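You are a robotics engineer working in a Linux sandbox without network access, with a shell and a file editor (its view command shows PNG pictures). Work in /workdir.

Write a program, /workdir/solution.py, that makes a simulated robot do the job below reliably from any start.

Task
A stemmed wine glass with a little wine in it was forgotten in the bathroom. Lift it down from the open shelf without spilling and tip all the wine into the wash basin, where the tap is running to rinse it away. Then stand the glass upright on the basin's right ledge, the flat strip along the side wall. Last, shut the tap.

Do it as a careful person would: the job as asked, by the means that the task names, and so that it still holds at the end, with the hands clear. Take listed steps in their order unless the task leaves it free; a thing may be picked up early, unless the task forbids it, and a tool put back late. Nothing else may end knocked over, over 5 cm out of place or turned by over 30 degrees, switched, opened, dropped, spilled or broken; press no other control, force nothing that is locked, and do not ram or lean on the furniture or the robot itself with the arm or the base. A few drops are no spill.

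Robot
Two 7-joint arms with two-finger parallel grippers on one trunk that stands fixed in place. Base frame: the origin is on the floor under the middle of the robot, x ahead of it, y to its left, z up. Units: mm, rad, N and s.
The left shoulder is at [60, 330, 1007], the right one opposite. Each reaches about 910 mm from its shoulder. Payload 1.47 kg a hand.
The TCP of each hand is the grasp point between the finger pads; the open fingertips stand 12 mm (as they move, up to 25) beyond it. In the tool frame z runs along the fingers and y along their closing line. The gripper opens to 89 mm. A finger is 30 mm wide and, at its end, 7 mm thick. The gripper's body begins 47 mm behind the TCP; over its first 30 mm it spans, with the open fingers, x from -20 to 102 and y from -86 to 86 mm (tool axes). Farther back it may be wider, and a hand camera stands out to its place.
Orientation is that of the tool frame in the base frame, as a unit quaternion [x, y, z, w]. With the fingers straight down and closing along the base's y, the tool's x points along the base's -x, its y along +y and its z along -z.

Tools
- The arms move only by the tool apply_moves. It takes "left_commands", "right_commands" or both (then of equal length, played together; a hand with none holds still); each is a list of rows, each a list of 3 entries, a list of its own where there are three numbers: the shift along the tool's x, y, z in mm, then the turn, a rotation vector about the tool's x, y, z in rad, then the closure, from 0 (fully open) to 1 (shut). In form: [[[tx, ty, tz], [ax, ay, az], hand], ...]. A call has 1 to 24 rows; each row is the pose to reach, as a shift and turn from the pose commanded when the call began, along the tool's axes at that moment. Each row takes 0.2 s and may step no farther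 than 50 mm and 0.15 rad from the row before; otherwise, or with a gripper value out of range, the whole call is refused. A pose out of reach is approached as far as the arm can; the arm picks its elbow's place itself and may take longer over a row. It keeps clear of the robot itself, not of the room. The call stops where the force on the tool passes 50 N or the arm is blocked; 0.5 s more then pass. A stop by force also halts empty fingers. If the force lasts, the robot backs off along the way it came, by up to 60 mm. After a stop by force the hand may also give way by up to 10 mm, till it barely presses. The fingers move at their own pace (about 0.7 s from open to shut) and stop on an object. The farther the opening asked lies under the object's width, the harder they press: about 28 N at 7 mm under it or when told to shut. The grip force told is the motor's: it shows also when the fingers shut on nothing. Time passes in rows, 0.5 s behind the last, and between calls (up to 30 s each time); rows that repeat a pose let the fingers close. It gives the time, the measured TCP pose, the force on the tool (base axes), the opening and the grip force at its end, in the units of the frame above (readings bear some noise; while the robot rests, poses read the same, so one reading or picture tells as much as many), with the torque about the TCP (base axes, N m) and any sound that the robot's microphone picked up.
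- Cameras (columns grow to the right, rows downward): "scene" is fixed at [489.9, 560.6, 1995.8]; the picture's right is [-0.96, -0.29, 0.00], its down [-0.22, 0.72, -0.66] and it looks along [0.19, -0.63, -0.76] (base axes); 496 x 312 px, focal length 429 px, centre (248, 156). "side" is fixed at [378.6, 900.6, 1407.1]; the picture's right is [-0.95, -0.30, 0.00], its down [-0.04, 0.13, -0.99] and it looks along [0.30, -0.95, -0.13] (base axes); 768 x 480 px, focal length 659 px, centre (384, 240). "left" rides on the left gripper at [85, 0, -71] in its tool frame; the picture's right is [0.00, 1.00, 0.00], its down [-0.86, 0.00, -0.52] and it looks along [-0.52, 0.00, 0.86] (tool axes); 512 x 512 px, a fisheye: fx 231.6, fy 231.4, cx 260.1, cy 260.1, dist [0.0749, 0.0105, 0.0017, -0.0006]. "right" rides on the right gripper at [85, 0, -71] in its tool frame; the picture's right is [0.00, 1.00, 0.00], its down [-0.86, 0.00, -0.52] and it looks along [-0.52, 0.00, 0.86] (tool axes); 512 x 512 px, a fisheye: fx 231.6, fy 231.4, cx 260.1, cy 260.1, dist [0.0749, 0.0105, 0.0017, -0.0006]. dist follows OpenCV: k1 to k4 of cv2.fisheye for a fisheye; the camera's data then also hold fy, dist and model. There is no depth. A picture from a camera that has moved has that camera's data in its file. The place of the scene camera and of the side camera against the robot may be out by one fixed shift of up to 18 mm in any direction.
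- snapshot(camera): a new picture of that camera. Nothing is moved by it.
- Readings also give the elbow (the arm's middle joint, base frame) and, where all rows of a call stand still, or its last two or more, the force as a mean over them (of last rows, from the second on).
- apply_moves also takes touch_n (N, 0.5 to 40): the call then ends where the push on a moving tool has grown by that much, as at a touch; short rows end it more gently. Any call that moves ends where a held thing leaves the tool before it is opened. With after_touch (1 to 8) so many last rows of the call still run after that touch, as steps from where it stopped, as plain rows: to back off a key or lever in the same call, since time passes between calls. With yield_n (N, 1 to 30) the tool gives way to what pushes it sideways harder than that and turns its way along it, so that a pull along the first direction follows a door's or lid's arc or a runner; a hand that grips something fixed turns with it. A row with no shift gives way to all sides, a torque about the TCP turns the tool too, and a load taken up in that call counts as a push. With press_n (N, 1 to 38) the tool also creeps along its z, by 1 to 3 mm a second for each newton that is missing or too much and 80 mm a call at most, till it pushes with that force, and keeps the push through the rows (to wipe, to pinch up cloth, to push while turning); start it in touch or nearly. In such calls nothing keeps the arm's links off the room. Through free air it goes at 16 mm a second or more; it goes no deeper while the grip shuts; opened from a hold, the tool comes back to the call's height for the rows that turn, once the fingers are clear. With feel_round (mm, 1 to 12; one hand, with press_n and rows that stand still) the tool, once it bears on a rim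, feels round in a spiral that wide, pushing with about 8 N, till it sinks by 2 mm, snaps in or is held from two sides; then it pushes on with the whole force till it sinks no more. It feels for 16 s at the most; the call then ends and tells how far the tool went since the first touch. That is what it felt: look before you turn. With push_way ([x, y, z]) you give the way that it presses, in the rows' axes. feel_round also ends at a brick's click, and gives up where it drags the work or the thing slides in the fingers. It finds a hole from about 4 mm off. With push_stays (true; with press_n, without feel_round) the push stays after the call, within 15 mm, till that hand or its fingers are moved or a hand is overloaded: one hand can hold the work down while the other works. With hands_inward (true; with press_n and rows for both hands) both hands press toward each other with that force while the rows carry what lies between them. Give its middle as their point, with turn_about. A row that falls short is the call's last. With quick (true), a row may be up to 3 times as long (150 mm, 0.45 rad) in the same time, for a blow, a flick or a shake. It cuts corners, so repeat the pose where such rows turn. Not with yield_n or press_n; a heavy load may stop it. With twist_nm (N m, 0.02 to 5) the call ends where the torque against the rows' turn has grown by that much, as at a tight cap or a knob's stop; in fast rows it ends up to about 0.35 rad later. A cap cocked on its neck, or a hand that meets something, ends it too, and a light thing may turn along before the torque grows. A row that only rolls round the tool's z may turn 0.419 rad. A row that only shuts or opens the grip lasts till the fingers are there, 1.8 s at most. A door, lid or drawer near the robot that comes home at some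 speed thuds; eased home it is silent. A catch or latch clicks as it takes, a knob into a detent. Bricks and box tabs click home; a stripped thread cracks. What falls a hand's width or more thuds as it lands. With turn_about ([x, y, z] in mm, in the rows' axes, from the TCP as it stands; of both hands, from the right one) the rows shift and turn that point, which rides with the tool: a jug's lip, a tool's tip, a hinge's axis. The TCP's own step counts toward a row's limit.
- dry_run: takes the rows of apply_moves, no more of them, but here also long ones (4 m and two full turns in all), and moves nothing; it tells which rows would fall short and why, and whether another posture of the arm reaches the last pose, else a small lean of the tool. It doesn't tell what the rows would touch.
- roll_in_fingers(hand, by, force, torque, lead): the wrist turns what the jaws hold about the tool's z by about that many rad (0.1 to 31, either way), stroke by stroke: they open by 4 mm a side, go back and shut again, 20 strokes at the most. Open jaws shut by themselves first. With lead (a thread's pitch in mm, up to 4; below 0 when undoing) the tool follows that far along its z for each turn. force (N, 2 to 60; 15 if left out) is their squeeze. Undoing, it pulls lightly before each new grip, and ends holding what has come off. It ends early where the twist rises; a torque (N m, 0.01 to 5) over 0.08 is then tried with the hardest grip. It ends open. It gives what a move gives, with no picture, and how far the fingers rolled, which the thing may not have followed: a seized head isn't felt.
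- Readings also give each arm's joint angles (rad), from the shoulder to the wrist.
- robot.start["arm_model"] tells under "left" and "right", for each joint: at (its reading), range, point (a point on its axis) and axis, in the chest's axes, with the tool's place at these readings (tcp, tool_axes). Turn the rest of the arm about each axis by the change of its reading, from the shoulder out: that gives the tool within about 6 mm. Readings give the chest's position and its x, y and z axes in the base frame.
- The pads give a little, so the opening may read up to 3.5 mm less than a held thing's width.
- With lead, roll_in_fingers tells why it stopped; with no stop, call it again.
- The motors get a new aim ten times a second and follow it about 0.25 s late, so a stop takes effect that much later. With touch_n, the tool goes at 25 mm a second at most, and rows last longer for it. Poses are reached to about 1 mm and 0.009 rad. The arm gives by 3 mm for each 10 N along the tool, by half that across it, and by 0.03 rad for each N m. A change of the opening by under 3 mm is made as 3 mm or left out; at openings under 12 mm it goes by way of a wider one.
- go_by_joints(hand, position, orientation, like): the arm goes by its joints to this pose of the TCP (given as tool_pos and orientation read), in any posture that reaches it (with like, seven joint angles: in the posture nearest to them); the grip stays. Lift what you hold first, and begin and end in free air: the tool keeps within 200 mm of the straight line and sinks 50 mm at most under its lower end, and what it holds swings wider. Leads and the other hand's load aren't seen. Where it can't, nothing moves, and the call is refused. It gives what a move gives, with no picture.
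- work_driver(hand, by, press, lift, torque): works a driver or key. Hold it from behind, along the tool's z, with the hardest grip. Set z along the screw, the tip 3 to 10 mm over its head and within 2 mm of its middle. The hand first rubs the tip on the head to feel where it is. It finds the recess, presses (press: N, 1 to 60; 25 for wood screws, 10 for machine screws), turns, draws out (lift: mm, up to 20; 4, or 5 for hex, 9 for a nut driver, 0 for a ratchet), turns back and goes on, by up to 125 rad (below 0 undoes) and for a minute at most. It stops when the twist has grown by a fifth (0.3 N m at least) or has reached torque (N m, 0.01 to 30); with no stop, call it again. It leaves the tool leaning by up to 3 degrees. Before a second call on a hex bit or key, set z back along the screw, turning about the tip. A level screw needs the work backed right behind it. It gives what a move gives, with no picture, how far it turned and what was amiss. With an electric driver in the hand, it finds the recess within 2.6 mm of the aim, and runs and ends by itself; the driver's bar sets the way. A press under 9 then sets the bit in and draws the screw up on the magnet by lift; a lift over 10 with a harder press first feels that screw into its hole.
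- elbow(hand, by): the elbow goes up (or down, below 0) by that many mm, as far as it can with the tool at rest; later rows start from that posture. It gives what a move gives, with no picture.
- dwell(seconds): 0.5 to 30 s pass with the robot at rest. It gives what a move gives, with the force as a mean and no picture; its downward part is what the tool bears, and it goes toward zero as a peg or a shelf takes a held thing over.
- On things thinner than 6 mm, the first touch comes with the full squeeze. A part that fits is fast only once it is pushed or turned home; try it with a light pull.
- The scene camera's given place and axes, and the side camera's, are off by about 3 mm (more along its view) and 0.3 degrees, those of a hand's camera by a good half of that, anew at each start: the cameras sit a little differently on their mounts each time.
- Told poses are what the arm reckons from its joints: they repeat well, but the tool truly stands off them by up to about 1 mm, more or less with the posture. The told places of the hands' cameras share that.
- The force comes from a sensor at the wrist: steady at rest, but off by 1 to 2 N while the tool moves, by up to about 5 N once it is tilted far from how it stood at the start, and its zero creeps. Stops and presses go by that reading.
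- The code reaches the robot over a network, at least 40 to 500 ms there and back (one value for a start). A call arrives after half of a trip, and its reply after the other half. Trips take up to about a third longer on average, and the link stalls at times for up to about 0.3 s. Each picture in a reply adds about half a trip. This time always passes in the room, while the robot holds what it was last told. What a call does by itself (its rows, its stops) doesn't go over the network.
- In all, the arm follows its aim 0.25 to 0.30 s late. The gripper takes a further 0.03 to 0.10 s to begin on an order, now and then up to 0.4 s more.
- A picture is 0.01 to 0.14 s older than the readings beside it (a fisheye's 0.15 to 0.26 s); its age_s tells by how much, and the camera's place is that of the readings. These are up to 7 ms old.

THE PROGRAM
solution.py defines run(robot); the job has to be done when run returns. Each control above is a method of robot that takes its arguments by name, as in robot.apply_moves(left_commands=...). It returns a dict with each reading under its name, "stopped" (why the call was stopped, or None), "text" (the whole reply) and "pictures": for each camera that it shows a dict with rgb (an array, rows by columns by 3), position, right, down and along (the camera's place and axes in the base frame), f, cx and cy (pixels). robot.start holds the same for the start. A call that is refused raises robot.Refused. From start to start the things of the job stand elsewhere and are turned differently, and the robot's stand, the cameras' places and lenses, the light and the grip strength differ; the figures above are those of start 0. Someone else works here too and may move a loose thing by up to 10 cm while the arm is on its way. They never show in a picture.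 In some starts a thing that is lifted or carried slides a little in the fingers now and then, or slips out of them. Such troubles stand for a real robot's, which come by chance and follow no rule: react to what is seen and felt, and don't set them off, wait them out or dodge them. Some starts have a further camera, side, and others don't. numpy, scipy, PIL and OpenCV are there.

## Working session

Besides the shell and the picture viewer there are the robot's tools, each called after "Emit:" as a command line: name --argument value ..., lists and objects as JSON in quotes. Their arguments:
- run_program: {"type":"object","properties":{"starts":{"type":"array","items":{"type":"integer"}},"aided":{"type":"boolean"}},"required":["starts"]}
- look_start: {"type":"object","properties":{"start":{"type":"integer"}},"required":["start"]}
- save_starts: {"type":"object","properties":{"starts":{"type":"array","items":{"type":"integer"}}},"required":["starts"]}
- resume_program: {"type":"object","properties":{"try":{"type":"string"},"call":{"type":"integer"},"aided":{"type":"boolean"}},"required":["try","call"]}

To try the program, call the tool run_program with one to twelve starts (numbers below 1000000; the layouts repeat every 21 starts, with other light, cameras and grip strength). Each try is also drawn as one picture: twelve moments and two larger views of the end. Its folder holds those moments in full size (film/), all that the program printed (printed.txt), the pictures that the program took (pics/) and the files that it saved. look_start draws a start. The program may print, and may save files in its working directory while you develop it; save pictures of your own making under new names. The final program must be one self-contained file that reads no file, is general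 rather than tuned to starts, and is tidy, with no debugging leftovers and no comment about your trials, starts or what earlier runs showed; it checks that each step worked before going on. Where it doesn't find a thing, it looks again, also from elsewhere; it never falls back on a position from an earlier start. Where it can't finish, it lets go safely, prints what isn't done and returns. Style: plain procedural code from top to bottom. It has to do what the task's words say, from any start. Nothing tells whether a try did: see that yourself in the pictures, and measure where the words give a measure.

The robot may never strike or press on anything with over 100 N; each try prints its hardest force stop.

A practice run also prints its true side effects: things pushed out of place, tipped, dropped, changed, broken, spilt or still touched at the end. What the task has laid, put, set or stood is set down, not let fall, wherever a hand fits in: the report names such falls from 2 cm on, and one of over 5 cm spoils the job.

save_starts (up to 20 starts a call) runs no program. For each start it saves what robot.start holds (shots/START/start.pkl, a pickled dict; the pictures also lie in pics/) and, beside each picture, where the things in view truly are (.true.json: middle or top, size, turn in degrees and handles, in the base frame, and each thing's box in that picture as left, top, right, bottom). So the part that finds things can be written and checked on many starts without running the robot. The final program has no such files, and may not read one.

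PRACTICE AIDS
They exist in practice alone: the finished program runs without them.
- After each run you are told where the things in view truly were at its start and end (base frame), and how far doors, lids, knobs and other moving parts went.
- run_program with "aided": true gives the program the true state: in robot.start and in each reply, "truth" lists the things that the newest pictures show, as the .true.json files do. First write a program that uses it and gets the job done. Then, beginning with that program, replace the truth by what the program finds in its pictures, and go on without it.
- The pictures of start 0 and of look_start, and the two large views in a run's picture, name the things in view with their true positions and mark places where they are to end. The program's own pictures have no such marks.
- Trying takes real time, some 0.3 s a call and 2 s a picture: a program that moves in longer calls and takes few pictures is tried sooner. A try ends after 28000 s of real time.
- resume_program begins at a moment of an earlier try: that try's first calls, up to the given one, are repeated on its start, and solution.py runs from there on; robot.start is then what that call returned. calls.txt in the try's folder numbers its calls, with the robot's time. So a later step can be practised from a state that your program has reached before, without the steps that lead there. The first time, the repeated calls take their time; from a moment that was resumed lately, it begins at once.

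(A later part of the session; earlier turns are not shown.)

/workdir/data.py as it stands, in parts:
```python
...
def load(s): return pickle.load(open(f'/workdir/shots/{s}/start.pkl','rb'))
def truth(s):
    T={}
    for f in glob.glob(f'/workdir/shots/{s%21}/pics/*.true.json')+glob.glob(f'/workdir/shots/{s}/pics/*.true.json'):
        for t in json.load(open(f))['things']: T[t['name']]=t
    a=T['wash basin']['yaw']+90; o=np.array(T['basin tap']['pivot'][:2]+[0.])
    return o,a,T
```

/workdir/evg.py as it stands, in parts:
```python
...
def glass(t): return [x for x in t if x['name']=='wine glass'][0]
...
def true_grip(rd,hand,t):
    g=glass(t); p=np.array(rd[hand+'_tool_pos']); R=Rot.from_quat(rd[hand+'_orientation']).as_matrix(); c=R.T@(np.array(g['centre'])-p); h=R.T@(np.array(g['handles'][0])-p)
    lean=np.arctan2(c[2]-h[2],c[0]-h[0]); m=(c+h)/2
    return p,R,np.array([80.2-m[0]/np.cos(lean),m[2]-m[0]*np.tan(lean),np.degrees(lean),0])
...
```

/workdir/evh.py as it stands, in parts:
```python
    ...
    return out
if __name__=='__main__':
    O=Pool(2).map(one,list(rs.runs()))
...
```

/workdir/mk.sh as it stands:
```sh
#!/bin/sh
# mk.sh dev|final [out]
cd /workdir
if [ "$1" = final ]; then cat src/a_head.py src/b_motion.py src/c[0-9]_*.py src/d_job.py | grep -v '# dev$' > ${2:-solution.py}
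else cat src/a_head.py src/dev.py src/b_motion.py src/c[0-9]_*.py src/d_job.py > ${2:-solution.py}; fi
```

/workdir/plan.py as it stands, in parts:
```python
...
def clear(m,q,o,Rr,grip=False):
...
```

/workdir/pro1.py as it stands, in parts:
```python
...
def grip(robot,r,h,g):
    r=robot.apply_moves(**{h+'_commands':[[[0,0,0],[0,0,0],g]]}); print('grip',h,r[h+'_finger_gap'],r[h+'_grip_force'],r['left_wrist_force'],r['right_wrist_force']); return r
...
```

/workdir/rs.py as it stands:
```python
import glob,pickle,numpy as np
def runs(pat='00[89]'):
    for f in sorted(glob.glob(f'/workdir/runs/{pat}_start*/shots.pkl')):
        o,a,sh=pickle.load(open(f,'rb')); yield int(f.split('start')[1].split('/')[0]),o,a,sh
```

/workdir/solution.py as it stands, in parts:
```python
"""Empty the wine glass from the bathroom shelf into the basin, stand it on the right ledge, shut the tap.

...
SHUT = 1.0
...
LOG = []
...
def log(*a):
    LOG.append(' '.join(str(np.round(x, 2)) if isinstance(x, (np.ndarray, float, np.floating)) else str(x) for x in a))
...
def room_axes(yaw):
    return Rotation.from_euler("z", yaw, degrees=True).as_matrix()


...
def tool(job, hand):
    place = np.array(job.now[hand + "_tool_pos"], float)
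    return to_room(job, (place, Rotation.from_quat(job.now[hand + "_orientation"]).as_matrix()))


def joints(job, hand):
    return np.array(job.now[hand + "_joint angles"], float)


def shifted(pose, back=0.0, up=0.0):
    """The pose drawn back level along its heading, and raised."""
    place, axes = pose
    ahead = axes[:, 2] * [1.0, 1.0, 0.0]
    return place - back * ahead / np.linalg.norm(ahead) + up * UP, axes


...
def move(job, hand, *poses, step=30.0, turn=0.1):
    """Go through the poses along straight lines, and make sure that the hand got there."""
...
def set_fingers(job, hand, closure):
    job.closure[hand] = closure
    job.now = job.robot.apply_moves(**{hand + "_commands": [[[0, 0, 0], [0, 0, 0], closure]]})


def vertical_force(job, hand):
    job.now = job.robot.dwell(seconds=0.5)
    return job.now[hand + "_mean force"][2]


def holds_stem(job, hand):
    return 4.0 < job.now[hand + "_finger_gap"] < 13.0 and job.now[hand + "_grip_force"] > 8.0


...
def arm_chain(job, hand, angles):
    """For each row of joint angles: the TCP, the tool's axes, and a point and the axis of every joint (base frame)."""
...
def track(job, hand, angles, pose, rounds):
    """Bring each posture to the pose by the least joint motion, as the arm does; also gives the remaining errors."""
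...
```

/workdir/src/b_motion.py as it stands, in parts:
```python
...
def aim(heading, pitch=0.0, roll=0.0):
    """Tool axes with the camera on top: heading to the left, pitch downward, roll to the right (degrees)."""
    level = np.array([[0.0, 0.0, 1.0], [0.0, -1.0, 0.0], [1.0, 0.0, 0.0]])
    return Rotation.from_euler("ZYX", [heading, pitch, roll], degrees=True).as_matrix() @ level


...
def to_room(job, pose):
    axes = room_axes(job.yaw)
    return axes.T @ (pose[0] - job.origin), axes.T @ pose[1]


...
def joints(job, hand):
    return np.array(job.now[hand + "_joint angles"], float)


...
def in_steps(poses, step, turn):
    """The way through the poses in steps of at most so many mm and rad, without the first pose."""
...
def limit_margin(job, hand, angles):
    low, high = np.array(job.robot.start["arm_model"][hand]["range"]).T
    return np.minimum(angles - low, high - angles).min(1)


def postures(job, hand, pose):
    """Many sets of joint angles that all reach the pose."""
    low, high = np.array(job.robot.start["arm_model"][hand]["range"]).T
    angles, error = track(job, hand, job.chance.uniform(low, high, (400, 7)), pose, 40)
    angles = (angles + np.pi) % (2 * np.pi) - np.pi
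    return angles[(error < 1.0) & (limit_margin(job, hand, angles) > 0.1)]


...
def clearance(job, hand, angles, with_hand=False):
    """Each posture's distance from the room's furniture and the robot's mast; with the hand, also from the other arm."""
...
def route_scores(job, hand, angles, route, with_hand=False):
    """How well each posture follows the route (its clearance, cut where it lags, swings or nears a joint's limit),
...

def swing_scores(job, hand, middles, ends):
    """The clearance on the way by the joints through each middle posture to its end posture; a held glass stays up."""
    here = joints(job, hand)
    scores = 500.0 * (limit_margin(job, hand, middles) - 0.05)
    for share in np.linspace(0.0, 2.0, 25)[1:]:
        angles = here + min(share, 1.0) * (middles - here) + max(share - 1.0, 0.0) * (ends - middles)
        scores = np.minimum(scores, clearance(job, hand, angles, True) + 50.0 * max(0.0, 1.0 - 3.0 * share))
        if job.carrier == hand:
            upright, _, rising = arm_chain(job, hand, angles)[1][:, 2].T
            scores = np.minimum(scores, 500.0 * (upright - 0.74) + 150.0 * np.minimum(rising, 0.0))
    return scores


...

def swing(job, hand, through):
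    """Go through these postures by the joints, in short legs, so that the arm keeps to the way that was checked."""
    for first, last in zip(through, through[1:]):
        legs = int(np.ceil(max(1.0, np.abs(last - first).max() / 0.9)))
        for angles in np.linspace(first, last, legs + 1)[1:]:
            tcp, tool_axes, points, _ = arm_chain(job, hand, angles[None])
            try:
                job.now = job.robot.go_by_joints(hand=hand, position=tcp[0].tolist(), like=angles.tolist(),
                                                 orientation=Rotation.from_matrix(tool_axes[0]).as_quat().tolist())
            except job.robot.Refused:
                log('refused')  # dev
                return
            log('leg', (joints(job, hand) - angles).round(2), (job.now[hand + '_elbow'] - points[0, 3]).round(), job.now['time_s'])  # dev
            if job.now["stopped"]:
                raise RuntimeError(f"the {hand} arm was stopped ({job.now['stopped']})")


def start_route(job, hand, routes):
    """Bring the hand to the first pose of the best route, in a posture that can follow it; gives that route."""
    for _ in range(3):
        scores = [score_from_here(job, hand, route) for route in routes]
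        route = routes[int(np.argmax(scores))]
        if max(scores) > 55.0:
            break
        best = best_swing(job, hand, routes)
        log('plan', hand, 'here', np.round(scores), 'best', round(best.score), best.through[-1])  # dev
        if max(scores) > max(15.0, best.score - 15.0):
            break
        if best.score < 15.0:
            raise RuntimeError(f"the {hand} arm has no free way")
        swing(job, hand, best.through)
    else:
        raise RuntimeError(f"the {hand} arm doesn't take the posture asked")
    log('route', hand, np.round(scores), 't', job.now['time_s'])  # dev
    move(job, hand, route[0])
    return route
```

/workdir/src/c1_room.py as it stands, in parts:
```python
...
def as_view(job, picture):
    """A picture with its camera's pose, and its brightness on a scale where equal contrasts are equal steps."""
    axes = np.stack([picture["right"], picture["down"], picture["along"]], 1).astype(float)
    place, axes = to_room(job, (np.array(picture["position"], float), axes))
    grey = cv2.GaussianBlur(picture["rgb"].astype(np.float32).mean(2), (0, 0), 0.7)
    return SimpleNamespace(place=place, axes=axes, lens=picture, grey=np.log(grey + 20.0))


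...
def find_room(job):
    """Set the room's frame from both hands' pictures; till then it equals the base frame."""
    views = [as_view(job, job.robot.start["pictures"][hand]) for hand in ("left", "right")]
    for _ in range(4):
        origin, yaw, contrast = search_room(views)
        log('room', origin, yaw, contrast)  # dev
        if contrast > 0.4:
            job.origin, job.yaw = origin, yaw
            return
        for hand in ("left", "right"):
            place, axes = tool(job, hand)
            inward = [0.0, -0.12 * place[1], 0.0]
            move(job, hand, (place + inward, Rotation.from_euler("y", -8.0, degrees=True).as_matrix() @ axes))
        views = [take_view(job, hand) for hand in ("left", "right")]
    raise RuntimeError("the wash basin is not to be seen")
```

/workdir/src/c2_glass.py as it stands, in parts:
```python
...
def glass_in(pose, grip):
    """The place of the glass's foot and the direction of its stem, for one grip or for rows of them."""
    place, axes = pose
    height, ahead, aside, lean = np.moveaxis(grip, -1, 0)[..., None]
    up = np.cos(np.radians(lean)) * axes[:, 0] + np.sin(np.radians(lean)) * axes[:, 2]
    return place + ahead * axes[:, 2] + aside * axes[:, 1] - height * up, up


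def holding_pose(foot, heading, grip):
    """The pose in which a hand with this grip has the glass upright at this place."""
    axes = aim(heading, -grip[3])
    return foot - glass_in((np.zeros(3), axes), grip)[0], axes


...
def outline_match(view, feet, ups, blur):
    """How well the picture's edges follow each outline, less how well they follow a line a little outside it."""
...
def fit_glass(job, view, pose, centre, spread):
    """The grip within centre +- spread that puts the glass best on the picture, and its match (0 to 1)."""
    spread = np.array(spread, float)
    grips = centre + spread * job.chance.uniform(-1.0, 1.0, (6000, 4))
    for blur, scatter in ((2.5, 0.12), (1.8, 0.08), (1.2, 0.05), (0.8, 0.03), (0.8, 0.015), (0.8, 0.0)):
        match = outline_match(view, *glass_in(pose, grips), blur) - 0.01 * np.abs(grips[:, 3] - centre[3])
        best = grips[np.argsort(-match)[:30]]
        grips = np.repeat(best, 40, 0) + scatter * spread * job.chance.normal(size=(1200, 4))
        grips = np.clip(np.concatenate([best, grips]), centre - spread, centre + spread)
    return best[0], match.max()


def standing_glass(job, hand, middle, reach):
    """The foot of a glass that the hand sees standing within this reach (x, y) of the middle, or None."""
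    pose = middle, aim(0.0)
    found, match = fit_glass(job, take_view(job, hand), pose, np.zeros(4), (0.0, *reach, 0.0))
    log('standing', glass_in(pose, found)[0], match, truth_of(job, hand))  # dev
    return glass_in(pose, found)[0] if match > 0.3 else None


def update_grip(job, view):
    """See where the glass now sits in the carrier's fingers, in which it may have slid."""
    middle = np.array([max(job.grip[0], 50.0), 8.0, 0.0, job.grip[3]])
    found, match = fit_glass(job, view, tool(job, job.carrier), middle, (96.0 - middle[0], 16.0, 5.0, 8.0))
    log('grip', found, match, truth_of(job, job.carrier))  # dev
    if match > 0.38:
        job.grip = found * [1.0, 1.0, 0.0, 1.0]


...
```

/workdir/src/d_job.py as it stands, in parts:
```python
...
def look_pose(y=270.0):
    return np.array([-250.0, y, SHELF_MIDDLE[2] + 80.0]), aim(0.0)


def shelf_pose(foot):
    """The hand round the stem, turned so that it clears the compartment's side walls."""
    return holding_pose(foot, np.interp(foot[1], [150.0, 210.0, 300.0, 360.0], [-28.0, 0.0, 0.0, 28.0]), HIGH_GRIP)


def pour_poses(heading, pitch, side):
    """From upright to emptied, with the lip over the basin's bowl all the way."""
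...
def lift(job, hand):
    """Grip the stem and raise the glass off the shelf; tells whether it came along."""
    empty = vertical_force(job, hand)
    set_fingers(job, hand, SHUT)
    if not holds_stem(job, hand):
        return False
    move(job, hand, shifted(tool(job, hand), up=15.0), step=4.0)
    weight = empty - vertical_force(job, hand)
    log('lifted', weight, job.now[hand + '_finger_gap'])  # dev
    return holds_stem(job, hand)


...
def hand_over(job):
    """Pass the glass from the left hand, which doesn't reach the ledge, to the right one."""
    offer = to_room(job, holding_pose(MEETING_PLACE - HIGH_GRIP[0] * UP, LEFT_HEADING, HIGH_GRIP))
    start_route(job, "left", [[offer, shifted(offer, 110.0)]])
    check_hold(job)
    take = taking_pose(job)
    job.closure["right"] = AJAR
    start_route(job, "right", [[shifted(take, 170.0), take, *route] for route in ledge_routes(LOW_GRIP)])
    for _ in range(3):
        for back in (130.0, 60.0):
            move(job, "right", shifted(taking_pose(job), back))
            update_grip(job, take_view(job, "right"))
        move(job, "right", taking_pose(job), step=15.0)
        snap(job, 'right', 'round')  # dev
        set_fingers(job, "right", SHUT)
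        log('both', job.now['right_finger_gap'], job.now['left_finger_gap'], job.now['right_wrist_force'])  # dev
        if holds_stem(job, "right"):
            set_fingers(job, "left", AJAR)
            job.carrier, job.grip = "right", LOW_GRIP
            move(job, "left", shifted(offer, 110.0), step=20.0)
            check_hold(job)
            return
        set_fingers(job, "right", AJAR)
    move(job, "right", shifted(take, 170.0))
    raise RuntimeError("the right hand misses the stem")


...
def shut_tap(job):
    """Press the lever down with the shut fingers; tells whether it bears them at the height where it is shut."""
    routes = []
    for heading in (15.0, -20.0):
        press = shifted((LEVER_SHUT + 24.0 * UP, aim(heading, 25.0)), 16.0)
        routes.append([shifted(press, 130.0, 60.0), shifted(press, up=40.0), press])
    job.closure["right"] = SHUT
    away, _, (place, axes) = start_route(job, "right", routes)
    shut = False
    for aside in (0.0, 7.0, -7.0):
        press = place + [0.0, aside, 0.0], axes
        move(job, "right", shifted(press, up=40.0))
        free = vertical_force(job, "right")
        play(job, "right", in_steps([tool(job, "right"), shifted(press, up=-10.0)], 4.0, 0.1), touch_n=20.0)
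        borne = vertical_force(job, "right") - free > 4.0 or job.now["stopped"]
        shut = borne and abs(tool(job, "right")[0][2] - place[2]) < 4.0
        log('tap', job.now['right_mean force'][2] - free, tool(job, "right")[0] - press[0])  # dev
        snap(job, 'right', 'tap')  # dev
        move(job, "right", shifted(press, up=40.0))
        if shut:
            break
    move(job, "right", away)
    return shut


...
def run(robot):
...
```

```bash
cd /workdir; export OMP_NUM_THREADS=1; python3 - <<'E'
p='src/d_job.py'; s=open(p).read()
s=s.replace("""    empty = vertical_force(job, hand)
    set_fingers(job, hand, SHUT)
    if not holds_stem(job, hand):
        return False
    move(job, hand, shifted(tool(job, hand), up=15.0), step=4.0)
    weight = empty - vertical_force(job, hand)
    log('lifted', weight, job.now[hand + '_finger_gap'])  # dev
""","""    set_fingers(job, hand, SHUT)
    if holds_stem(job, hand):
        move(job, hand, shifted(tool(job, hand), up=15.0), step=4.0)
    log('lifted', job.now[hand + '_finger_gap'], job.now[hand + '_grip_force'])  # dev
""")
open(p,'w').write(s)
p='src/c2_glass.py'; s=open(p).read()
s=s.replace("""    middle = np.array([max(job.grip[0], 50.0), 8.0, 0.0, job.grip[3]])
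    found, match = fit_glass(job, view, tool(job, job.carrier), middle, (96.0 - middle[0], 16.0, 5.0, 8.0))
""","""    middle = np.array([57.0, 8.0, 0.0, job.grip[3]])
    found, match = fit_glass(job, view, tool(job, job.carrier), middle, (30.0, 16.0, 5.0, 8.0))
""")
open(p,'w').write(s)
E
./mk.sh dev
cat > fake.py <<'E'
"offline stand-in for the robot: kinematics only.  fake.py [K=V ...] starts"
import sys,pickle,numpy as np,time,json,glob,io,contextlib
from types import SimpleNamespace
from scipy.spatial.transform import Rotation as Rot
from multiprocessing import Pool
import solution as S, data
class Fake:
    class Refused(Exception): pass
    def __init__(s,n):
        s.start=data.load(n); s.o,s.a,T=data.truth(n); s.foot=S.room_axes(s.a).T@(np.array(T['wine glass']['centre'])-s.o); s.foot[2]=1211
        if getattr(S,'GY',None): s.foot[:2]=S.GX,S.GY
        s.r=dict(s.start); s.j=SimpleNamespace(robot=s,origin=np.zeros(3),yaw=0); s.n=0
        for h in('left','right'): s.set(h,np.array(s.r[h+'_joint angles'])[None])
    def set(s,h,q):
        p,R,_,_=S.arm_chain(s.j,h,q); s.r[h+'_joint angles']=q[0].tolist(); s.r[h+'_tool_pos']=p[0].tolist(); s.r[h+'_orientation']=Rot.from_matrix(R[0]).as_quat().tolist()
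    def apply_moves(s,left_commands=None,right_commands=None,touch_n=None):
        h='left' if left_commands else 'right'; rows=left_commands or right_commands; assert len(rows)<=24
        p=np.array(s.r[h+'_tool_pos']);R=Rot.from_quat(s.r[h+'_orientation']).as_matrix(); q=np.array(s.r[h+'_joint angles'])[None]
        s.r['stopped']='touch' if touch_n else None
        if touch_n: rows=rows[:max(1,len(rows)-(7 if touch_n<10 else 2))]
        for d,w,g in rows: q,e=S.track(s.j,h,q,(p+R@d,R@Rot.from_rotvec(w).as_matrix()),4)
        s.set(h,q); s.r[h+'_finger_gap']=7.6 if g==1 else 40; s.r[h+'_grip_force']=28; s.r[h+'_mean force']=s.r[h+'_wrist_force']=[0,0,10*(touch_n is not None)]; s.r['time_s']+=.2*len(rows)+.7; return dict(s.r)
    def go_by_joints(s,hand,position,orientation,like):
        s.r['stopped']=None; s.set(hand,np.array(like)[None]); s.r['time_s']+=2; return dict(s.r)
    def dwell(s,seconds): s.r['time_s']+=seconds; return dict(s.r)
    def snapshot(s,camera): return s.start
def fr(job): job.origin,job.yaw=job.robot.o,job.robot.a
S.find_room=fr; S.finish=lambda j:None; S.update_grip=lambda j,v:None; S.shows_wine=lambda j,v:False; S.take_view=lambda j,h:None
S.standing_glass=lambda j,h,m,r: j.robot.foot if m[2]>1000 else m
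def one(n):
    S.LOG.clear(); t=time.time(); o=io.StringIO()
    with contextlib.redirect_stdout(o): S.run(Fake(n))
    sc=[]
    for l in S.LOG:
        w=l.replace('[',' ').replace(']',' ').split()
        if w[0]=='plan': sc.append('<%s>'%w[w.index('best')+1])
        if w[0]=='route': v=[float(x) for x in w[2:w.index('t')]]; sc.append('%s%d:%d'%(w[1][0],np.argmax(v),max(v)))
    return '%d %ds %s | %s'%(n,time.time()-t,' '.join(sc),o.getvalue().strip().replace('\n',' '))
if __name__=='__main__':
    for a in sys.argv[1:]:
        if '=' in a: k,v=a.split('='); setattr(S,k,float(v))
    for l in Pool(2).imap(one,[int(a) for a in sys.argv[1:] if '=' not in a]): print(l,flush=True)
E
time python3 fake.py $(seq 0 20)
```

```text
0 14s <111> l0:116 l0:62 <39> l0:76 <96> r0:98 r0:58 r1:67 | All done.
1 20s <105> l0:105 <87> l0:87 <23> l0:106 <59> r1:64 r0:55 r1:67 | All done.
2 17s <105> l1:107 l1:91 l0:84 <59> r0:59 <70> r0:70 r1:67 | All done.
3 16s <106> l0:106 l0:97 <28> l0:74 <86> r0:96 r0:56 r0:74 | All done.
4 17s <105> l1:110 l1:100 l0:84 <59> r0:59 <70> r0:70 r1:67 | All done.
5 16s <106> l0:106 l0:102 <43> l0:76 <86> r0:96 r0:56 r0:74 | All done.
6 15s <106> l0:106 l0:71 <32> l0:76 <86> r0:95 r0:56 r0:74 | All done.
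7 17s <111> l0:116 l0:112 <37> l0:76 <97> r0:97 r0:58 r1:67 | All done.
8 15s <106> l0:106 l0:92 <37> l0:76 <86> r0:95 r0:56 r0:74 | All done.
9 22s <104> l0:104 l0:118 <57> l0:70 <59> <56> r0:53 r0:55 r1:67 | All done.
10 18s <111> l0:116 l0:82 <37> l0:76 <82> r0:97 r0:58 r1:67 | All done.
11 17s <111> l0:111 l0:97 <34> l0:76 <80> r0:93 r0:58 r1:67 | All done.
12 15s <111> l0:111 l0:87 <37> l0:76 <80> r0:97 r0:58 r1:67 | All done.
13 14s <106> l0:106 l0:84 <35> l0:76 <86> r0:95 r0:56 r0:74 | All done.
14 12s <117> r1:122 r1:91 <59> r1:59 r1:69 | All done.
15 14s <106> l0:106 l0:87 <48> l0:76 <86> r0:95 r0:56 r0:74 | All done.
16 17s <104> l1:110 l1:108 l0:84 <58> r0:58 <70> r0:70 r1:67 | All done.
17 21s <111> l0:111 <87> l0:87 <49> l0:70 <97> r0:97 r0:58 r1:67 | All done.
18 15s <111> l0:116 l0:75 <37> l0:76 <81> r0:97 r0:58 r1:67 | All done.
19 14s <106> l0:106 l0:81 <40> l0:76 <86> r0:96 r0:56 r0:74 | All done.
20 14s <111> l0:111 l0:91 <36> l0:76 <80> r0:93 r0:58 r1:67 | All done.
real	2m56.662s
user	5m22.585s
sys	0m25.927s
```

```bash
cd /workdir; export OMP_NUM_THREADS=1; python3 - <<'E'
import rs,numpy as np
from evg import true_grip
np.set_printoptions(suppress=True,precision=0,linewidth=200)
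for s,o,a,sh in rs.runs():
    out=[];last=None
    for tag,hand,p,rd,t in sh:
        tg=tag.split()[0]
        if tg in('lifted','out','over','poured','upright','offer','both','via','above'):
            try: g=true_grip(rd,hand,t)[2][:3]
            except IndexError: continue
            if last is None or tg=='both' or abs(g-last)[:2].max()>2.5: out.append(f'{tg}{g}')
            last=g
    print(s,' '.join(out))
E
```

```text
0 lifted[68.  9.  0.] upright[73. 10.  1.] offer[78. 10.  1.] both[ 38.   9. -11.]
1 lifted[67.  8.  0.] both[ 32.  10. -10.]
14 lifted[68.  8. -0.] over[74.  9. -1.] above[78. 10.  2.]
2 lifted[67.  8. -0.] both[ 28.  10. -10.]
24 lifted[73.  8. -0.] both[ 33.  10. -10.]
26 lifted[72.  7. -0.] poured[76. 10.  3.] upright[82. 15.  3.] offer[82. 20.  0.] both[ 46.   2. -10.]
27 lifted[72.  7. -0.] both[ 33.  10. -10.]
29 lifted[72.  9.  0.] both[ 35.   9. -11.]
30 lifted[71.  7.  0.] both[ 34.  10. -10.]
31 lifted[72.  7.  0.] both[ 35.  10. -10.]
32 lifted[72.  8. -0.] both[ 34.  11. -10.]
33 lifted[71.  8. -0.] both[ 32.  11. -10.]
34 lifted[72.  8.  0.] offer[81. 20. -1.] both[ 44.   3. -10.]
36 lifted[71.  8. -0.] both[ 33.  12. -10.]
37 lifted[73.  8.  0.] out[81.  8.  0.] both[ 43.  10. -11.]
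41 lifted[72.  8.  0.] out[81. 10. -3.] both[43. 10. -9.]
```

```bash
cd /workdir; export OMP_NUM_THREADS=1; cat > st10.py <<'E'
import sys,numpy as np,solution as S,data,fake
from types import SimpleNamespace
from multiprocessing import Pool
WAYS=eval(sys.argv[1])
def one(n):
    r=fake.Fake(n); job=SimpleNamespace(robot=r,now=r.start,origin=r.o,yaw=r.a,keep_out=dict(S.KEEP_OUT),carrier=None,chance=np.random.default_rng(0))
    offer=S.to_room(job,S.holding_pose(S.MEETING_PLACE-77*S.UP,S.LEFT_HEADING,S.HIGH_GRIP)); out=[]
    ends=S.postures(job,'left',S.look_pose())
    for w in WAYS:
        g=S.shelf_pose(r.foot); pp=S.pour_poses(*w)
        route=[S.look_pose(),S.shifted(g,200),g,S.shifted(g,190,15),*pp,*pp[-2::-1]]
        sc,q=S.route_scores(job,'left',ends,route); s2,_=S.route_scores(job,'left',q,[pp[0],offer,S.shifted(offer,110)])
        out.append('%4d/%4d'%(sc.max(),np.minimum(sc,s2).max()))
    return '%2d %s %s '%(n,(-S.room_axes(r.a).T@r.o)[:2].round(),r.foot[:2].round())+' '.join(out)
for l in Pool(2).imap(one,[n for n in range(21) if n!=14]): print(l,flush=True)
E
python3 st10.py "[(10,15,1),(-70,12,-1),(-50,12,-1),(-30,12,-1),(-30,12,1),(-50,12,1),(-10,12,-1)]"
```

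```text
 0 [-830.  134.] [ 26. 358.]  120/  61   33/  33   66/   8   74/ -32   50/   4   55/ -92   58/  14
 1 [-830.   34.] [ 23. 267.]  115/  45   94/  88   84/  84   80/   4   51/   3   55/   9   76/  25
 2 [-880.  -16.] [ 19. 263.]   87/  43   98/  98   98/  98   74/  17   39/  21   54/   5   79/  21
 3 [-830.   84.] [ -5. 299.]  132/  55   96/  87   66/  52   77/  12   50/  21   55/   5   87/  43
 4 [-880.  -16.] [  8. 315.]  102/  66  115/ 115  107/ 107   77/  14   44/ -34   54/ -49   75/ -17
 5 [-830.   84.] [  7. 309.]  129/  53   74/  74   66/  52   79/  11   51/  16   55/  -8   79/  22
 6 [-830.   84.] [ -1. 293.]  132/  50   91/  91   66/  52   78/  10   50/  19   55/   8   83/  43
 7 [-830.  134.] [ -3. 311.]  127/  67   54/  54   67/  29   74/ -30   51/   6   55/ -91   57/  15
 8 [-830.   84.] [ 16. 315.]  127/  49   74/  74   66/  51   79/ -42   51/ -22   55/ -88   78/  22
 9 [-830.   34.] [-11. 320.]  144/  75   83/  83   79/  79   81/   7   50/  28   55/   9   76/  26
10 [-830.  134.] [ 24. 324.]  124/  54   55/  55   66/  20   73/ -19   50/   6   55/ -89   58/  12
11 [-830.  134.] [ 10. 306.]  120/  59   64/  64   67/  33   74/ -16   50/   5   55/ -87   58/   9
12 [-830.  134.] [ 22. 314.]  120/  58   59/  59   66/  22   74/ -31   50/   7   56/ -91   58/  16
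13 [-830.   84.] [ -4. 288.]  135/  52   87/  87   66/  52   78/   9   50/  10   55/   6   85/  43
15 [-830.   84.] [  0. 359.]  145/  68   48/  48   66/   7   74/ -14   50/ -23   55/ -88   58/  27
16 [-880.  -16.] [  2. 303.]   96/  61  118/ 118  118/ 118   69/  16   37/  24   54/   0   86/  46
17 [-830.  134.] [ 23. 297.]  112/  44   82/  82   66/  29   75/ -23   50/   6   55/ -91   58/   2
18 [-830.  134.] [ 29. 331.]  120/  58   53/  53   66/  17   74/ -16   50/   4   55/ -88   58/  13
19 [-830.   84.] [ 27. 308.]  116/  49   78/  78   66/  53   79/ -49   51/ -26   55/ -89   79/  28
20 [-830.  134.] [ -1. 355.]  148/  66   30/  30   65/   7   68/ -39   50/   5   56/ -91   57/  13
```

```bash
cd /workdir; export OMP_NUM_THREADS=1; cat > st11.py <<'E'
import sys,numpy as np,solution as S,data,fake
from types import SimpleNamespace
np.set_printoptions(suppress=True,precision=2,linewidth=200)
for n in (0,5):
    r=fake.Fake(n); job=SimpleNamespace(robot=r,now=r.start,origin=r.o,yaw=r.a,keep_out=dict(S.KEEP_OUT),carrier=None,chance=np.random.default_rng(0))
    offer=S.to_room(job,S.holding_pose(S.MEETING_PLACE-77*S.UP,S.LEFT_HEADING,S.HIGH_GRIP))
    ends=S.postures(job,'left',S.look_pose()); g=S.shelf_pose(r.foot); pp=S.pour_poses(10,15,1)
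    route=[S.look_pose(),S.shifted(g,200),g,S.shifted(g,190,15),*pp,*pp[-2::-1]]
    sc,q=S.route_scores(job,'left',ends,route); s2,_=S.route_scores(job,'left',q,[pp[0],offer,S.shifted(offer,110)])
    for k in (sc.argmax(),np.minimum(sc,s2).argmax()):
        print(n,sc[k].round(),s2[k].round(),ends[k]); a=q[k][None]
        for i,pose in enumerate(S.in_steps([pp[0],offer,S.shifted(offer,110)],30,.1)):
            b,e=S.track(job,'left',a,pose,3)
            if i%3==0: print('  ',b[0],S.clearance(job,'left',b).round(),e.round(1),abs(b-a).max().round(2),S.limit_margin(job,'left',b))
            a=b
print(r.start['arm_model']['left']['range'])
E
python3 st11.py
```

```text
0 120.0 -906.0 [ 0.49 -0.35 -0.05  2.09 -1.93  0.47  1.95]
   [ 0.72  0.32  0.2   1.85 -1.96  1.13  2.23] [194.] [0.] 0.12 [0.83]
   [ 0.6   0.04  0.14  2.06 -2.28  0.73  2.42] [200.] [0.] 0.14 [0.63]
   [ 0.54 -0.13  0.04  2.09 -2.93  0.4   2.95] [201.] [0.] 0.27 [0.11]
   [ 0.7  -0.26 -0.19  2.15 -3.88  0.41  3.79] [211.] [0.] 0.3 [-0.83]
   [ 0.74 -0.35 -0.41  2.18 -4.52  0.74  4.28] [159.] [0.] 0.17 [-1.47]
   [ 0.72 -0.27 -0.62  2.02 -4.79  1.23  4.47] [123.] [0.] 0.18 [-1.74]
   [ 0.69 -0.11 -0.83  1.82 -4.81  1.69  4.54] [106.] [0.] 0.08 [-1.76]
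   [ 0.58  0.03 -0.99  1.72 -4.76  1.99  4.53] [106.] [0.] 0.11 [-1.71]
0 64.0 61.0 [-1.28  0.85  2.24  2.18 -2.2   1.17  1.56]
   [-0.09  0.67  1.26  1.89 -2.3   1.53  2.02] [129.] [0.] 0.16 [0.75]
   [-0.68  0.47  1.6   2.11 -2.4   1.04  2.12] [193.] [0.] 0.22 [0.66]
   [-1.11  0.64  1.89  2.17 -2.65  0.63  2.1 ] [147.] [0.] 0.13 [0.4]
   [-1.19  0.86  1.91  2.05 -2.81  0.17  2.02] [96.] [0.] 0.16 [0.24]
   [-1.12  0.97  1.87  1.78 -2.87 -0.31  1.97] [70.] [0.] 0.16 [0.19]
   [-0.93  1.    1.8   1.4  -2.87 -0.8   1.97] [98.] [0.] 0.17 [0.18]
   [-0.75  1.    1.73  1.   -2.88 -1.21  2.01] [106.] [0.] 0.06 [0.18]
   [-0.77  1.03  1.71  0.81 -2.88 -1.43  2.03] [108.] [0.] 0.09 [0.17]
5 130.0 -932.0 [ 0.41 -0.41 -0.11  2.12 -2.03  0.35  2.01]
   [ 0.73  0.2   0.12  1.99 -2.    1.06  2.29] [197.] [0.] 0.12 [0.76]
   [ 0.63 -0.04  0.04  2.14 -2.37  0.68  2.5 ] [201.] [0.] 0.14 [0.56]
   [ 0.62 -0.18 -0.08  2.14 -3.04  0.39  3.03] [204.] [0.] 0.27 [0.02]
   [ 0.83 -0.31 -0.33  2.18 -3.94  0.4   3.8 ] [221.] [0.] 0.29 [-0.89]
   [ 0.89 -0.4  -0.55  2.19 -4.59  0.7   4.28] [168.] [0.] 0.17 [-1.53]
   [ 0.9  -0.32 -0.77  2.02 -4.85  1.18  4.48] [129.] [0.] 0.17 [-1.79]
   [ 0.93 -0.15 -1.03  1.82 -4.85  1.64  4.54] [105.] [0.] 0.08 [-1.8]
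   [ 0.83  0.05 -1.27  1.72 -4.75  2.01  4.53] [106.] [0.] 0.15 [-1.69]
5 53.0 64.0 [-1.34  1.03  2.27  2.25 -2.24  1.16  1.45]
   [-0.33  0.67  1.42  2.04 -2.35  1.52  2.03] [134.] [0.] 0.17 [0.71]
   [-0.87  0.64  1.77  2.22 -2.49  1.09  2.03] [179.] [0.] 0.17 [0.57]
   [-1.15  0.84  1.92  2.23 -2.65  0.65  1.91] [145.] [0.] 0.15 [0.4]
   [-1.22  0.96  1.91  2.08 -2.68  0.16  1.8 ] [102.] [0.] 0.17 [0.37]
   [-1.17  0.95  1.82  1.8  -2.65 -0.35  1.75] [64.] [0.] 0.17 [0.41]
   [-0.96  0.91  1.68  1.41 -2.65 -0.85  1.81] [87.] [0.] 0.16 [0.4]
   [-0.76  0.92  1.56  1.02 -2.68 -1.24  1.91] [101.] [0.] 0.06 [0.37]
   [-0.77  0.96  1.53  0.82 -2.69 -1.45  1.95] [98.] [0.] 0.09 [0.21]
[[-3.05433, 3.05433], [-2.02458, 2.05949], [-3.05433, 3.05433], [-0.05236, 3.15905], [-3.05433, 3.05433], [-1.65806, 3.10669], [-3.05433, 3.05433]]
```

```bash
cd /workdir; export OMP_NUM_THREADS=1; python3 - <<'E'
p='src/b_motion.py'; s=open(p).read()
i=s.index('def swing_scores'); j=s.index('def swing(job')
s=s[:i]+'''def swing_scores(job, hand, ways):
    """For each way through four postures by the joints: its clearance, and how badly it tilts a held glass."""
    scores = 500.0 * (limit_margin(job, hand, ways).min(1) - 0.02)
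    tilts = np.zeros(len(ways))
    for leg in range(3):
        for share in np.linspace(0.0, 1.0, 9)[1:]:
            angles = ways[:, leg] + share * (ways[:, leg + 1] - ways[:, leg])
            leaving = 50.0 * max(0.0, 1.0 - 2.0 * (leg + share))
            scores = np.minimum(scores, clearance(job, hand, angles, True) + leaving)
            if job.carrier == hand:
                upright, _, rising = np.clip(arm_chain(job, hand, angles)[1][:, 2].T, -1.0, 1.0)
                tilts = np.maximum(tilts, np.degrees(np.arccos(upright) - np.minimum(rising, 0.0)))
    return scores, tilts


def best_swing(job, hand, routes):
    """Of all postures at the routes' first poses and all ways there, the choice that keeps farthest from everything;
    gives its score and the postures to go through."""
    ends, end_scores = [], []
    for route in routes:
        found = postures(job, hand, route[0])
        if len(found) > 0:
            alike = np.abs(found[:, None] - found).max(2) < 0.25
            ends.extend(found)
            end_scores.extend(np.where(alike, route_scores(job, hand, found, route)[0], np.inf).min(1))
    if not ends:
        raise RuntimeError(f"the {hand} arm doesn't reach")
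    ends, end_scores = np.array(ends), np.array(end_scores)
    drawn = job.chance.choice(np.flatnonzero(end_scores >= min(end_scores.max() - 25.0, 70.0)), 1500)
    ways = np.linspace(joints(job, hand), ends[drawn], 4, axis=1)
    ways[:, 1:3] += job.chance.normal(size=(1500, 1, 7)) * job.chance.uniform(0.0, 0.8, (1500, 1, 1))
    for _ in range(8 if job.carrier == hand else 2):
        scores, tilts = swing_scores(job, hand, ways)
        scores = np.minimum(scores, end_scores[drawn])
        travel = np.abs(np.diff(ways, axis=1)).sum((1, 2))
        worth = np.minimum(scores, 80.0) + 0.1 * scores - 2.0 * travel - 1.5 * tilts
        kept = np.repeat(np.argsort(-worth)[:20], 20)
        ways, drawn = ways[kept], drawn[kept]
        ways[1:, 1:3] += job.chance.normal(size=(399, 2, 7)) * job.chance.uniform(0.0, 0.25, (399, 1, 1))
    log('swing', round(tilts[kept[0]]), 'travel', round(travel[kept[0]], 1))  # dev
    return scores[kept[0]], ways[0]


'''+s[j:]
s=s.replace("return np.minimum(angles - low, high - angles).min(1)","return np.minimum(angles - low, high - angles).min(-1)")
i=s.index("        best = best_swing(job, hand, routes)"); j=s.index("    else:\n        raise RuntimeError(f\"the {hand} arm doesn't take")
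s=s[:i]+'''        best, through = best_swing(job, hand, routes)
        log('plan', hand, 'here', np.round(scores), 'best', round(best), through[-1])  # dev
        if max(scores) > max(15.0, best - 15.0):
            break
        if best > 15.0:
            swing(job, hand, through)
'''+s[j:]
s=s.replace("""raise RuntimeError(f"the {hand} arm doesn't take the posture asked")""","""raise RuntimeError(f"the {hand} arm finds no free way")""")
s=s.replace("    for _ in range(3):\n        scores = [score_from_here","    for _ in range(4):\n        scores = [score_from_here")
s=s.replace("scores = 500.0 * (limit_margin(job, hand, ways).min(1) - 0.02)","scores = 500.0 * (limit_margin(job, hand, ways[:, 1:3]).min(1) - 0.05)")
open(p,'w').write(s)
E
./mk.sh dev; sed -i "s/        if w\[0\]=='plan'/        if w[0]=='swing' and w[1]!='0': sc.append('tilt'+w[1])\n&/" fake.py; time python3 fake.py 0 1 2 3 5 9 14 17
```

```text
0 18s <111> l0:116 l0:62 tilt4 <70> l0:74 <83> r0:98 r0:58 r1:67 | All done.
1 28s <105> l0:105 <84> l0:84 tilt12 <106> l0:106 <53> <55> r0:54 r0:55 r1:67 | All done.
2 16s <108> l1:108 l1:91 l0:84 <63> r0:64 tilt20 <70> r0:70 r1:67 | All done.
3 16s <106> l0:106 l0:97 tilt12 <85> l0:95 <77> r0:96 r0:56 r0:74 | All done.
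5 16s <106> l0:106 l0:102 tilt10 <79> l0:88 <77> r0:96 r0:56 r0:74 | All done.
9 21s <104> l0:104 l0:118 tilt7 <75> l0:86 <60> <54> r0:52 r0:55 r1:67 | All done.
14 13s <122> r1:122 r1:91 tilt2 <58> r1:59 r1:69 | All done.
17 22s <111> l0:111 <87> l0:87 tilt4 <70> l0:70 <86> r0:97 r0:58 r1:67 | All done.
real	1m27.037s
user	2m24.416s
sys	0m6.561s
```

```bash
cd /workdir; export OMP_NUM_THREADS=1; cat > evh.py <<'E'
import rs,numpy as np,solution as S,sys,time
from types import SimpleNamespace
from scipy.spatial.transform import Rotation as Rot
from multiprocessing import Pool
np.set_printoptions(suppress=True,precision=2,linewidth=170)
def glass(t): return [x for x in t if x['name']=='wine glass'][0]
def one(x):
    s,o,a,sh=x; job=SimpleNamespace(origin=o,yaw=a,chance=np.random.default_rng(1)); out={}; T={y[0].split()[0]:y for y in sh}; RA=S.room_axes(a)
    def true(t):
        g=glass(t); c,h=(RA.T@(np.array(q)-o) for q in(g['centre'],g['handles'][0])); u=(c-h)/np.linalg.norm(c-h); return (c+h)/2-80.2*u,u
    def stand(y,mid,reach,tr):
        pose=np.array(mid,float),S.aim(0); e,m=S.fit_glass(job,S.as_view(job,y[2]),pose,np.zeros(4),(0,*reach,0)); return [*(S.glass_in(pose,e)[0]-tr),m]
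    def held(y,hand,lean,h):
        job.now=y[3]; pose=S.tool(job,hand); e,m=S.fit_glass(job,S.as_view(job,y[2]),pose,np.array([57,8,0,lean]),(30,16,5,8)); e[2]=0
        f,u=S.glass_in(pose,e); f0,u0=true(y[4]) if h is not None else (f,u); h=h or 0; return [*(S.tool(job,y[1])[1].T@(f+h*u-f0-h*u0)),m]
    for k in range(5): out['shelf%d'%k]=stand(sh[k],S.SHELF_MIDDLE,S.SHELF_RANGE,true(sh[k][4])[0])
    for tg in ('facing','near'):
        if tg in T: out[tg]=held(T[tg],'left',0,39)
    for tg in ('upright','above'): out[tg]=held(T[tg],T[tg][1],-10 if T[tg][1]=='right' and s%21!=14 else 0,0)
    for tg in ('back','away'): out[tg]=stand(T[tg],S.LEDGE_SPOT,(20,20),true(T['back'][4])[0])
    out['no held']=held(T['tap0'],'right',0,None)
    return out
if __name__=='__main__':
    O=Pool(2).map(one,list(rs.runs()))
    for k in O[0]:
        E=np.array([o[k] for o in O if k in o]); print(k.ljust(9),'mean',E.mean(0),'std',E.std(0),'maxabs',abs(E).max(0),'min',E[:,3].min().round(2))
E
time python3 -W ignore evh.py
```

```text
shelf0    mean [-2.39  0.52  0.2   0.74] std [6.14 1.93 0.   0.05] maxabs [13.23  3.34  0.2   0.8 ] min 0.65
shelf1    mean [-1.83  0.4   0.2   0.72] std [5.68 1.8  0.   0.05] maxabs [13.3   4.03  0.2   0.8 ] min 0.59
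shelf2    mean [-1.04  0.3   0.2   0.68] std [3.31 1.59 0.   0.07] maxabs [6.08 3.45 0.2  0.77] min 0.57
shelf3    mean [0.2  0.45 0.2  0.64] std [2.45 1.27 0.   0.07] maxabs [5.07 2.88 0.2  0.75] min 0.51
shelf4    mean [0.35 0.5  0.2  0.6 ] std [2.03 1.54 0.   0.07] maxabs [4.64 3.59 0.2  0.77] min 0.49
facing    mean [-1.85 -0.28  0.5   0.57] std [2.11 1.99 1.93 0.05] maxabs [6.45 4.25 4.11 0.66] min 0.5
near      mean [-1.99 -0.64  0.52  0.52] std [1.92 2.43 2.1  0.05] maxabs [5.29 7.83 6.38 0.61] min 0.45
upright   mean [-0.58  0.06  2.16  0.64] std [1.7  0.88 3.9  0.03] maxabs [3.6  2.17 9.89 0.72] min 0.58
above     mean [-2.78 -0.05  0.09  0.55] std [2.33 0.91 3.66 0.04] maxabs [9.05 2.51 6.85 0.62] min 0.48
back      mean [ 0.88 -0.26  0.2   0.4 ] std [1.87 2.69 0.   0.09] maxabs [5.21 6.51 0.2  0.59] min 0.27
away      mean [ 2.55 -1.56  0.2   0.46] std [1.38 2.62 0.   0.08] maxabs [5.5  8.58 0.2  0.63] min 0.33
no held   mean [0.   0.   0.   0.26] std [0.   0.   0.   0.02] maxabs [0.   0.   0.   0.29] min 0.21
real	1m22.328s
user	2m21.338s
sys	0m14.459s
```

```bash
cd /workdir; export OMP_NUM_THREADS=1; cat > evh2.py <<'E'
import rs,numpy as np,solution as S,sys,time
from types import SimpleNamespace
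from multiprocessing import Pool
np.set_printoptions(suppress=True,precision=1,linewidth=170)
def glass(t): return [x for x in t if x['name']=='wine glass'][0]
def fit(job, view, pose, centre, spread, prior, sched, n0):
    spread = np.array(spread, float)
    grips = centre + spread * job.chance.uniform(-1.0, 1.0, (n0, 4))
    for blur, scatter in sched:
        match = S.outline_match(view, *S.glass_in(pose, grips), blur) - prior * np.abs(grips[:, 3] - centre[3])
        best = grips[np.argsort(-match)[:30]]
        grips = np.repeat(best, 40, 0) + scatter * spread * job.chance.normal(size=(1200, 4))
        grips = np.clip(np.concatenate([best, grips]), centre - spread, centre + spread)
    return best[0], match.max()
A=((2.5, 0.12), (1.8, 0.08), (1.2, 0.05), (0.8, 0.03), (0.8, 0.015), (0.8, 0.0))
B=((4,.15),(3, 0.12), (2.5, 0.1), (2, 0.08), (1.5, 0.06), (1.2, 0.04), (1.2, 0.02),(1.2,0))
V={'A.01':(.01,A,6000),'A.03':(.03,A,6000),'B.01':(.01,B,4000),'B.03':(.03,B,4000)}
def one(x):
    s,o,a,sh=x; job=SimpleNamespace(origin=o,yaw=a,chance=np.random.default_rng(1)); out={}; T={y[0].split()[0]:y for y in sh}; RA=S.room_axes(a)
    def true(t):
        g=glass(t); c,h=(RA.T@(np.array(q)-o) for q in(g['centre'],g['handles'][0])); u=(c-h)/np.linalg.norm(c-h); return (c+h)/2-80.2*u,u
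    def held(y,hand,lean,h,v):
        job.now=y[3]; pose=S.tool(job,hand); e,m=fit(job,S.as_view(job,y[2]),pose,np.array([57,8,0,lean]),(30,16,5,8),*v); e[2]=0
        f,u=S.glass_in(pose,e); f0,u0=true(y[4]); return [*(S.tool(job,y[1])[1].T@(f+h*u-f0-h*u0)),m*10]
    for n,v in V.items():
        for tg in ('facing','near'):
            if tg in T: out[tg+n]=held(T[tg],'left',0,39,v)
        for tg in ('upright','above'): out[tg+n]=held(T[tg],T[tg][1],-10 if T[tg][1]=='right' and s%21!=14 else 0,0,v)
    return out
if __name__=='__main__':
    O=Pool(2).map(one,list(rs.runs()))
    for k in sorted(O[0]):
        E=np.array([o[k] for o in O if k in o]); print(k.ljust(12),'mean',E.mean(0),'std',E.std(0),'maxabs',abs(E).max(0),'min',E[:,3].min().round(2))
E
time python3 -W ignore evh2.py
```

```text
aboveA.01    mean [-2.7 -0.1 -0.5  5.5] std [2.3 0.9 4.1 0.4] maxabs [8.8 2.5 7.6 6.2] min 4.82
aboveA.03    mean [-2.7 -0.1  2.3  5.3] std [2.4 0.9 2.7 0.4] maxabs [8.8 2.5 6.6 6. ] min 4.68
aboveB.01    mean [-2.6 -0.1  0.5  5.3] std [2.2 0.9 4.  0.4] maxabs [8.8 2.5 7.3 6.2] min 4.54
aboveB.03    mean [-2.6 -0.1  1.8  5.1] std [2.3 0.9 2.8 0.4] maxabs [8.7 2.5 5.6 5.8] min 4.41
facingA.01   mean [-1.9 -0.3  0.5  5.7] std [2.1 2.  2.  0.5] maxabs [6.5 4.4 4.2 6.6] min 5.0
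facingA.03   mean [-1.8 -0.8  1.   5.6] std [2.2 2.  1.9 0.5] maxabs [6.4 4.3 4.1 6.6] min 4.93
facingB.01   mean [-1.9 -1.2  1.3  5.3] std [2.1 1.9 1.9 0.5] maxabs [6.3 4.2 3.7 6.4] min 4.71
facingB.03   mean [-1.9 -1.8  1.7  5.2] std [2.2 2.1 2.  0.5] maxabs [6.3 4.6 4.3 6.3] min 4.68
nearA.01     mean [-1.9 -0.7  0.5  5.3] std [2.2 2.3 2.  0.5] maxabs [5.4 7.  5.6 6.1] min 4.51
nearA.03     mean [-2.  -0.5  0.4  5.1] std [2.  1.6 1.7 0.5] maxabs [5.4 3.4 3.8 6.1] min 4.39
nearB.01     mean [-1.9 -0.8  0.6  4.9] std [2.  1.7 1.6 0.4] maxabs [5.3 3.8 3.4 5.6] min 4.32
nearB.03     mean [-1.9 -0.6  0.5  4.8] std [2.  1.7 1.7 0.4] maxabs [5.4 3.2 3.7 5.6] min 4.23
uprightA.01  mean [-0.5  0.1  2.2  6.4] std [1.7 0.9 4.  0.3] maxabs [ 3.6  2.2 10.   7.2] min 5.88
uprightA.03  mean [-0.4  0.1  1.3  6.2] std [1.8 0.9 4.6 0.4] maxabs [ 3.6  2.2 11.6  7. ] min 5.52
uprightB.01  mean [-0.6  0.1  2.3  6.1] std [1.8 0.9 4.4 0.3] maxabs [ 3.9  2.2 12.7  7. ] min 5.58
uprightB.03  mean [-0.4  0.1  1.3  6. ] std [1.9 0.9 4.3 0.4] maxabs [ 3.7  2.2 11.8  7. ] min 5.32
real	1m43.203s
user	3m3.028s
sys	0m14.516s
```

```bash
cd /workdir; export OMP_NUM_THREADS=1; python3 - <<'E'
p='src/c2_glass.py'; s=open(p).read()
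s=s.replace("(6000, 4)","(5000, 4)").replace("((2.5, 0.12), (1.8, 0.08), (1.2, 0.05), (0.8, 0.03), (0.8, 0.015), (0.8, 0.0))","((4.0, 0.15), (3.0, 0.12), (2.3, 0.09), (1.7, 0.06), (1.2, 0.04), (0.9, 0.02), (0.9, 0.0))").replace("- 0.01 * np.abs","- 0.02 * np.abs").replace("if match > 0.3 else","if match > 0.27 else")
open(p,'w').write(s)
E
./mk.sh dev; python3 -W ignore evh.py
```

```text
shelf0    mean [-1.73  0.59  0.2   0.72] std [6.09 1.9  0.   0.05] maxabs [12.53  3.44  0.2   0.79] min 0.64
shelf1    mean [-1.42  0.46  0.2   0.71] std [5.73 1.79 0.   0.05] maxabs [12.71  4.01  0.2   0.78] min 0.58
shelf2    mean [-0.8   0.34  0.2   0.68] std [3.38 1.58 0.   0.07] maxabs [6.55 3.46 0.2  0.76] min 0.57
shelf3    mean [0.28 0.46 0.2  0.63] std [2.44 1.27 0.   0.07] maxabs [5.1  2.85 0.2  0.75] min 0.51
shelf4    mean [0.39 0.51 0.2  0.6 ] std [2.03 1.55 0.   0.07] maxabs [4.79 3.61 0.2  0.77] min 0.49
facing    mean [-1.99 -1.45  1.46  0.55] std [2.11 1.79 1.74 0.05] maxabs [6.42 4.45 4.16 0.65] min 0.49
near      mean [-1.97 -0.83  0.67  0.51] std [1.98 1.25 1.33 0.05] maxabs [5.41 2.48 2.5  0.59] min 0.44
upright   mean [-0.53  0.06  1.81  0.62] std [1.62 0.88 4.33 0.03] maxabs [ 3.5   2.17 12.09  0.7 ] min 0.57
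above     mean [-2.61 -0.05  1.1   0.53] std [2.25 0.91 2.84 0.04] maxabs [8.8  2.51 5.27 0.61] min 0.46
back      mean [ 0.93 -0.32  0.2   0.4 ] std [1.84 2.68 0.   0.09] maxabs [5.11 6.52 0.2  0.58] min 0.27
away      mean [ 2.59 -1.69  0.2   0.45] std [1.39 2.8  0.   0.07] maxabs [5.44 9.77 0.2  0.61] min 0.32
no held   mean [0.   0.   0.   0.23] std [0.   0.   0.   0.02] maxabs [0.   0.   0.   0.26] min 0.2
```

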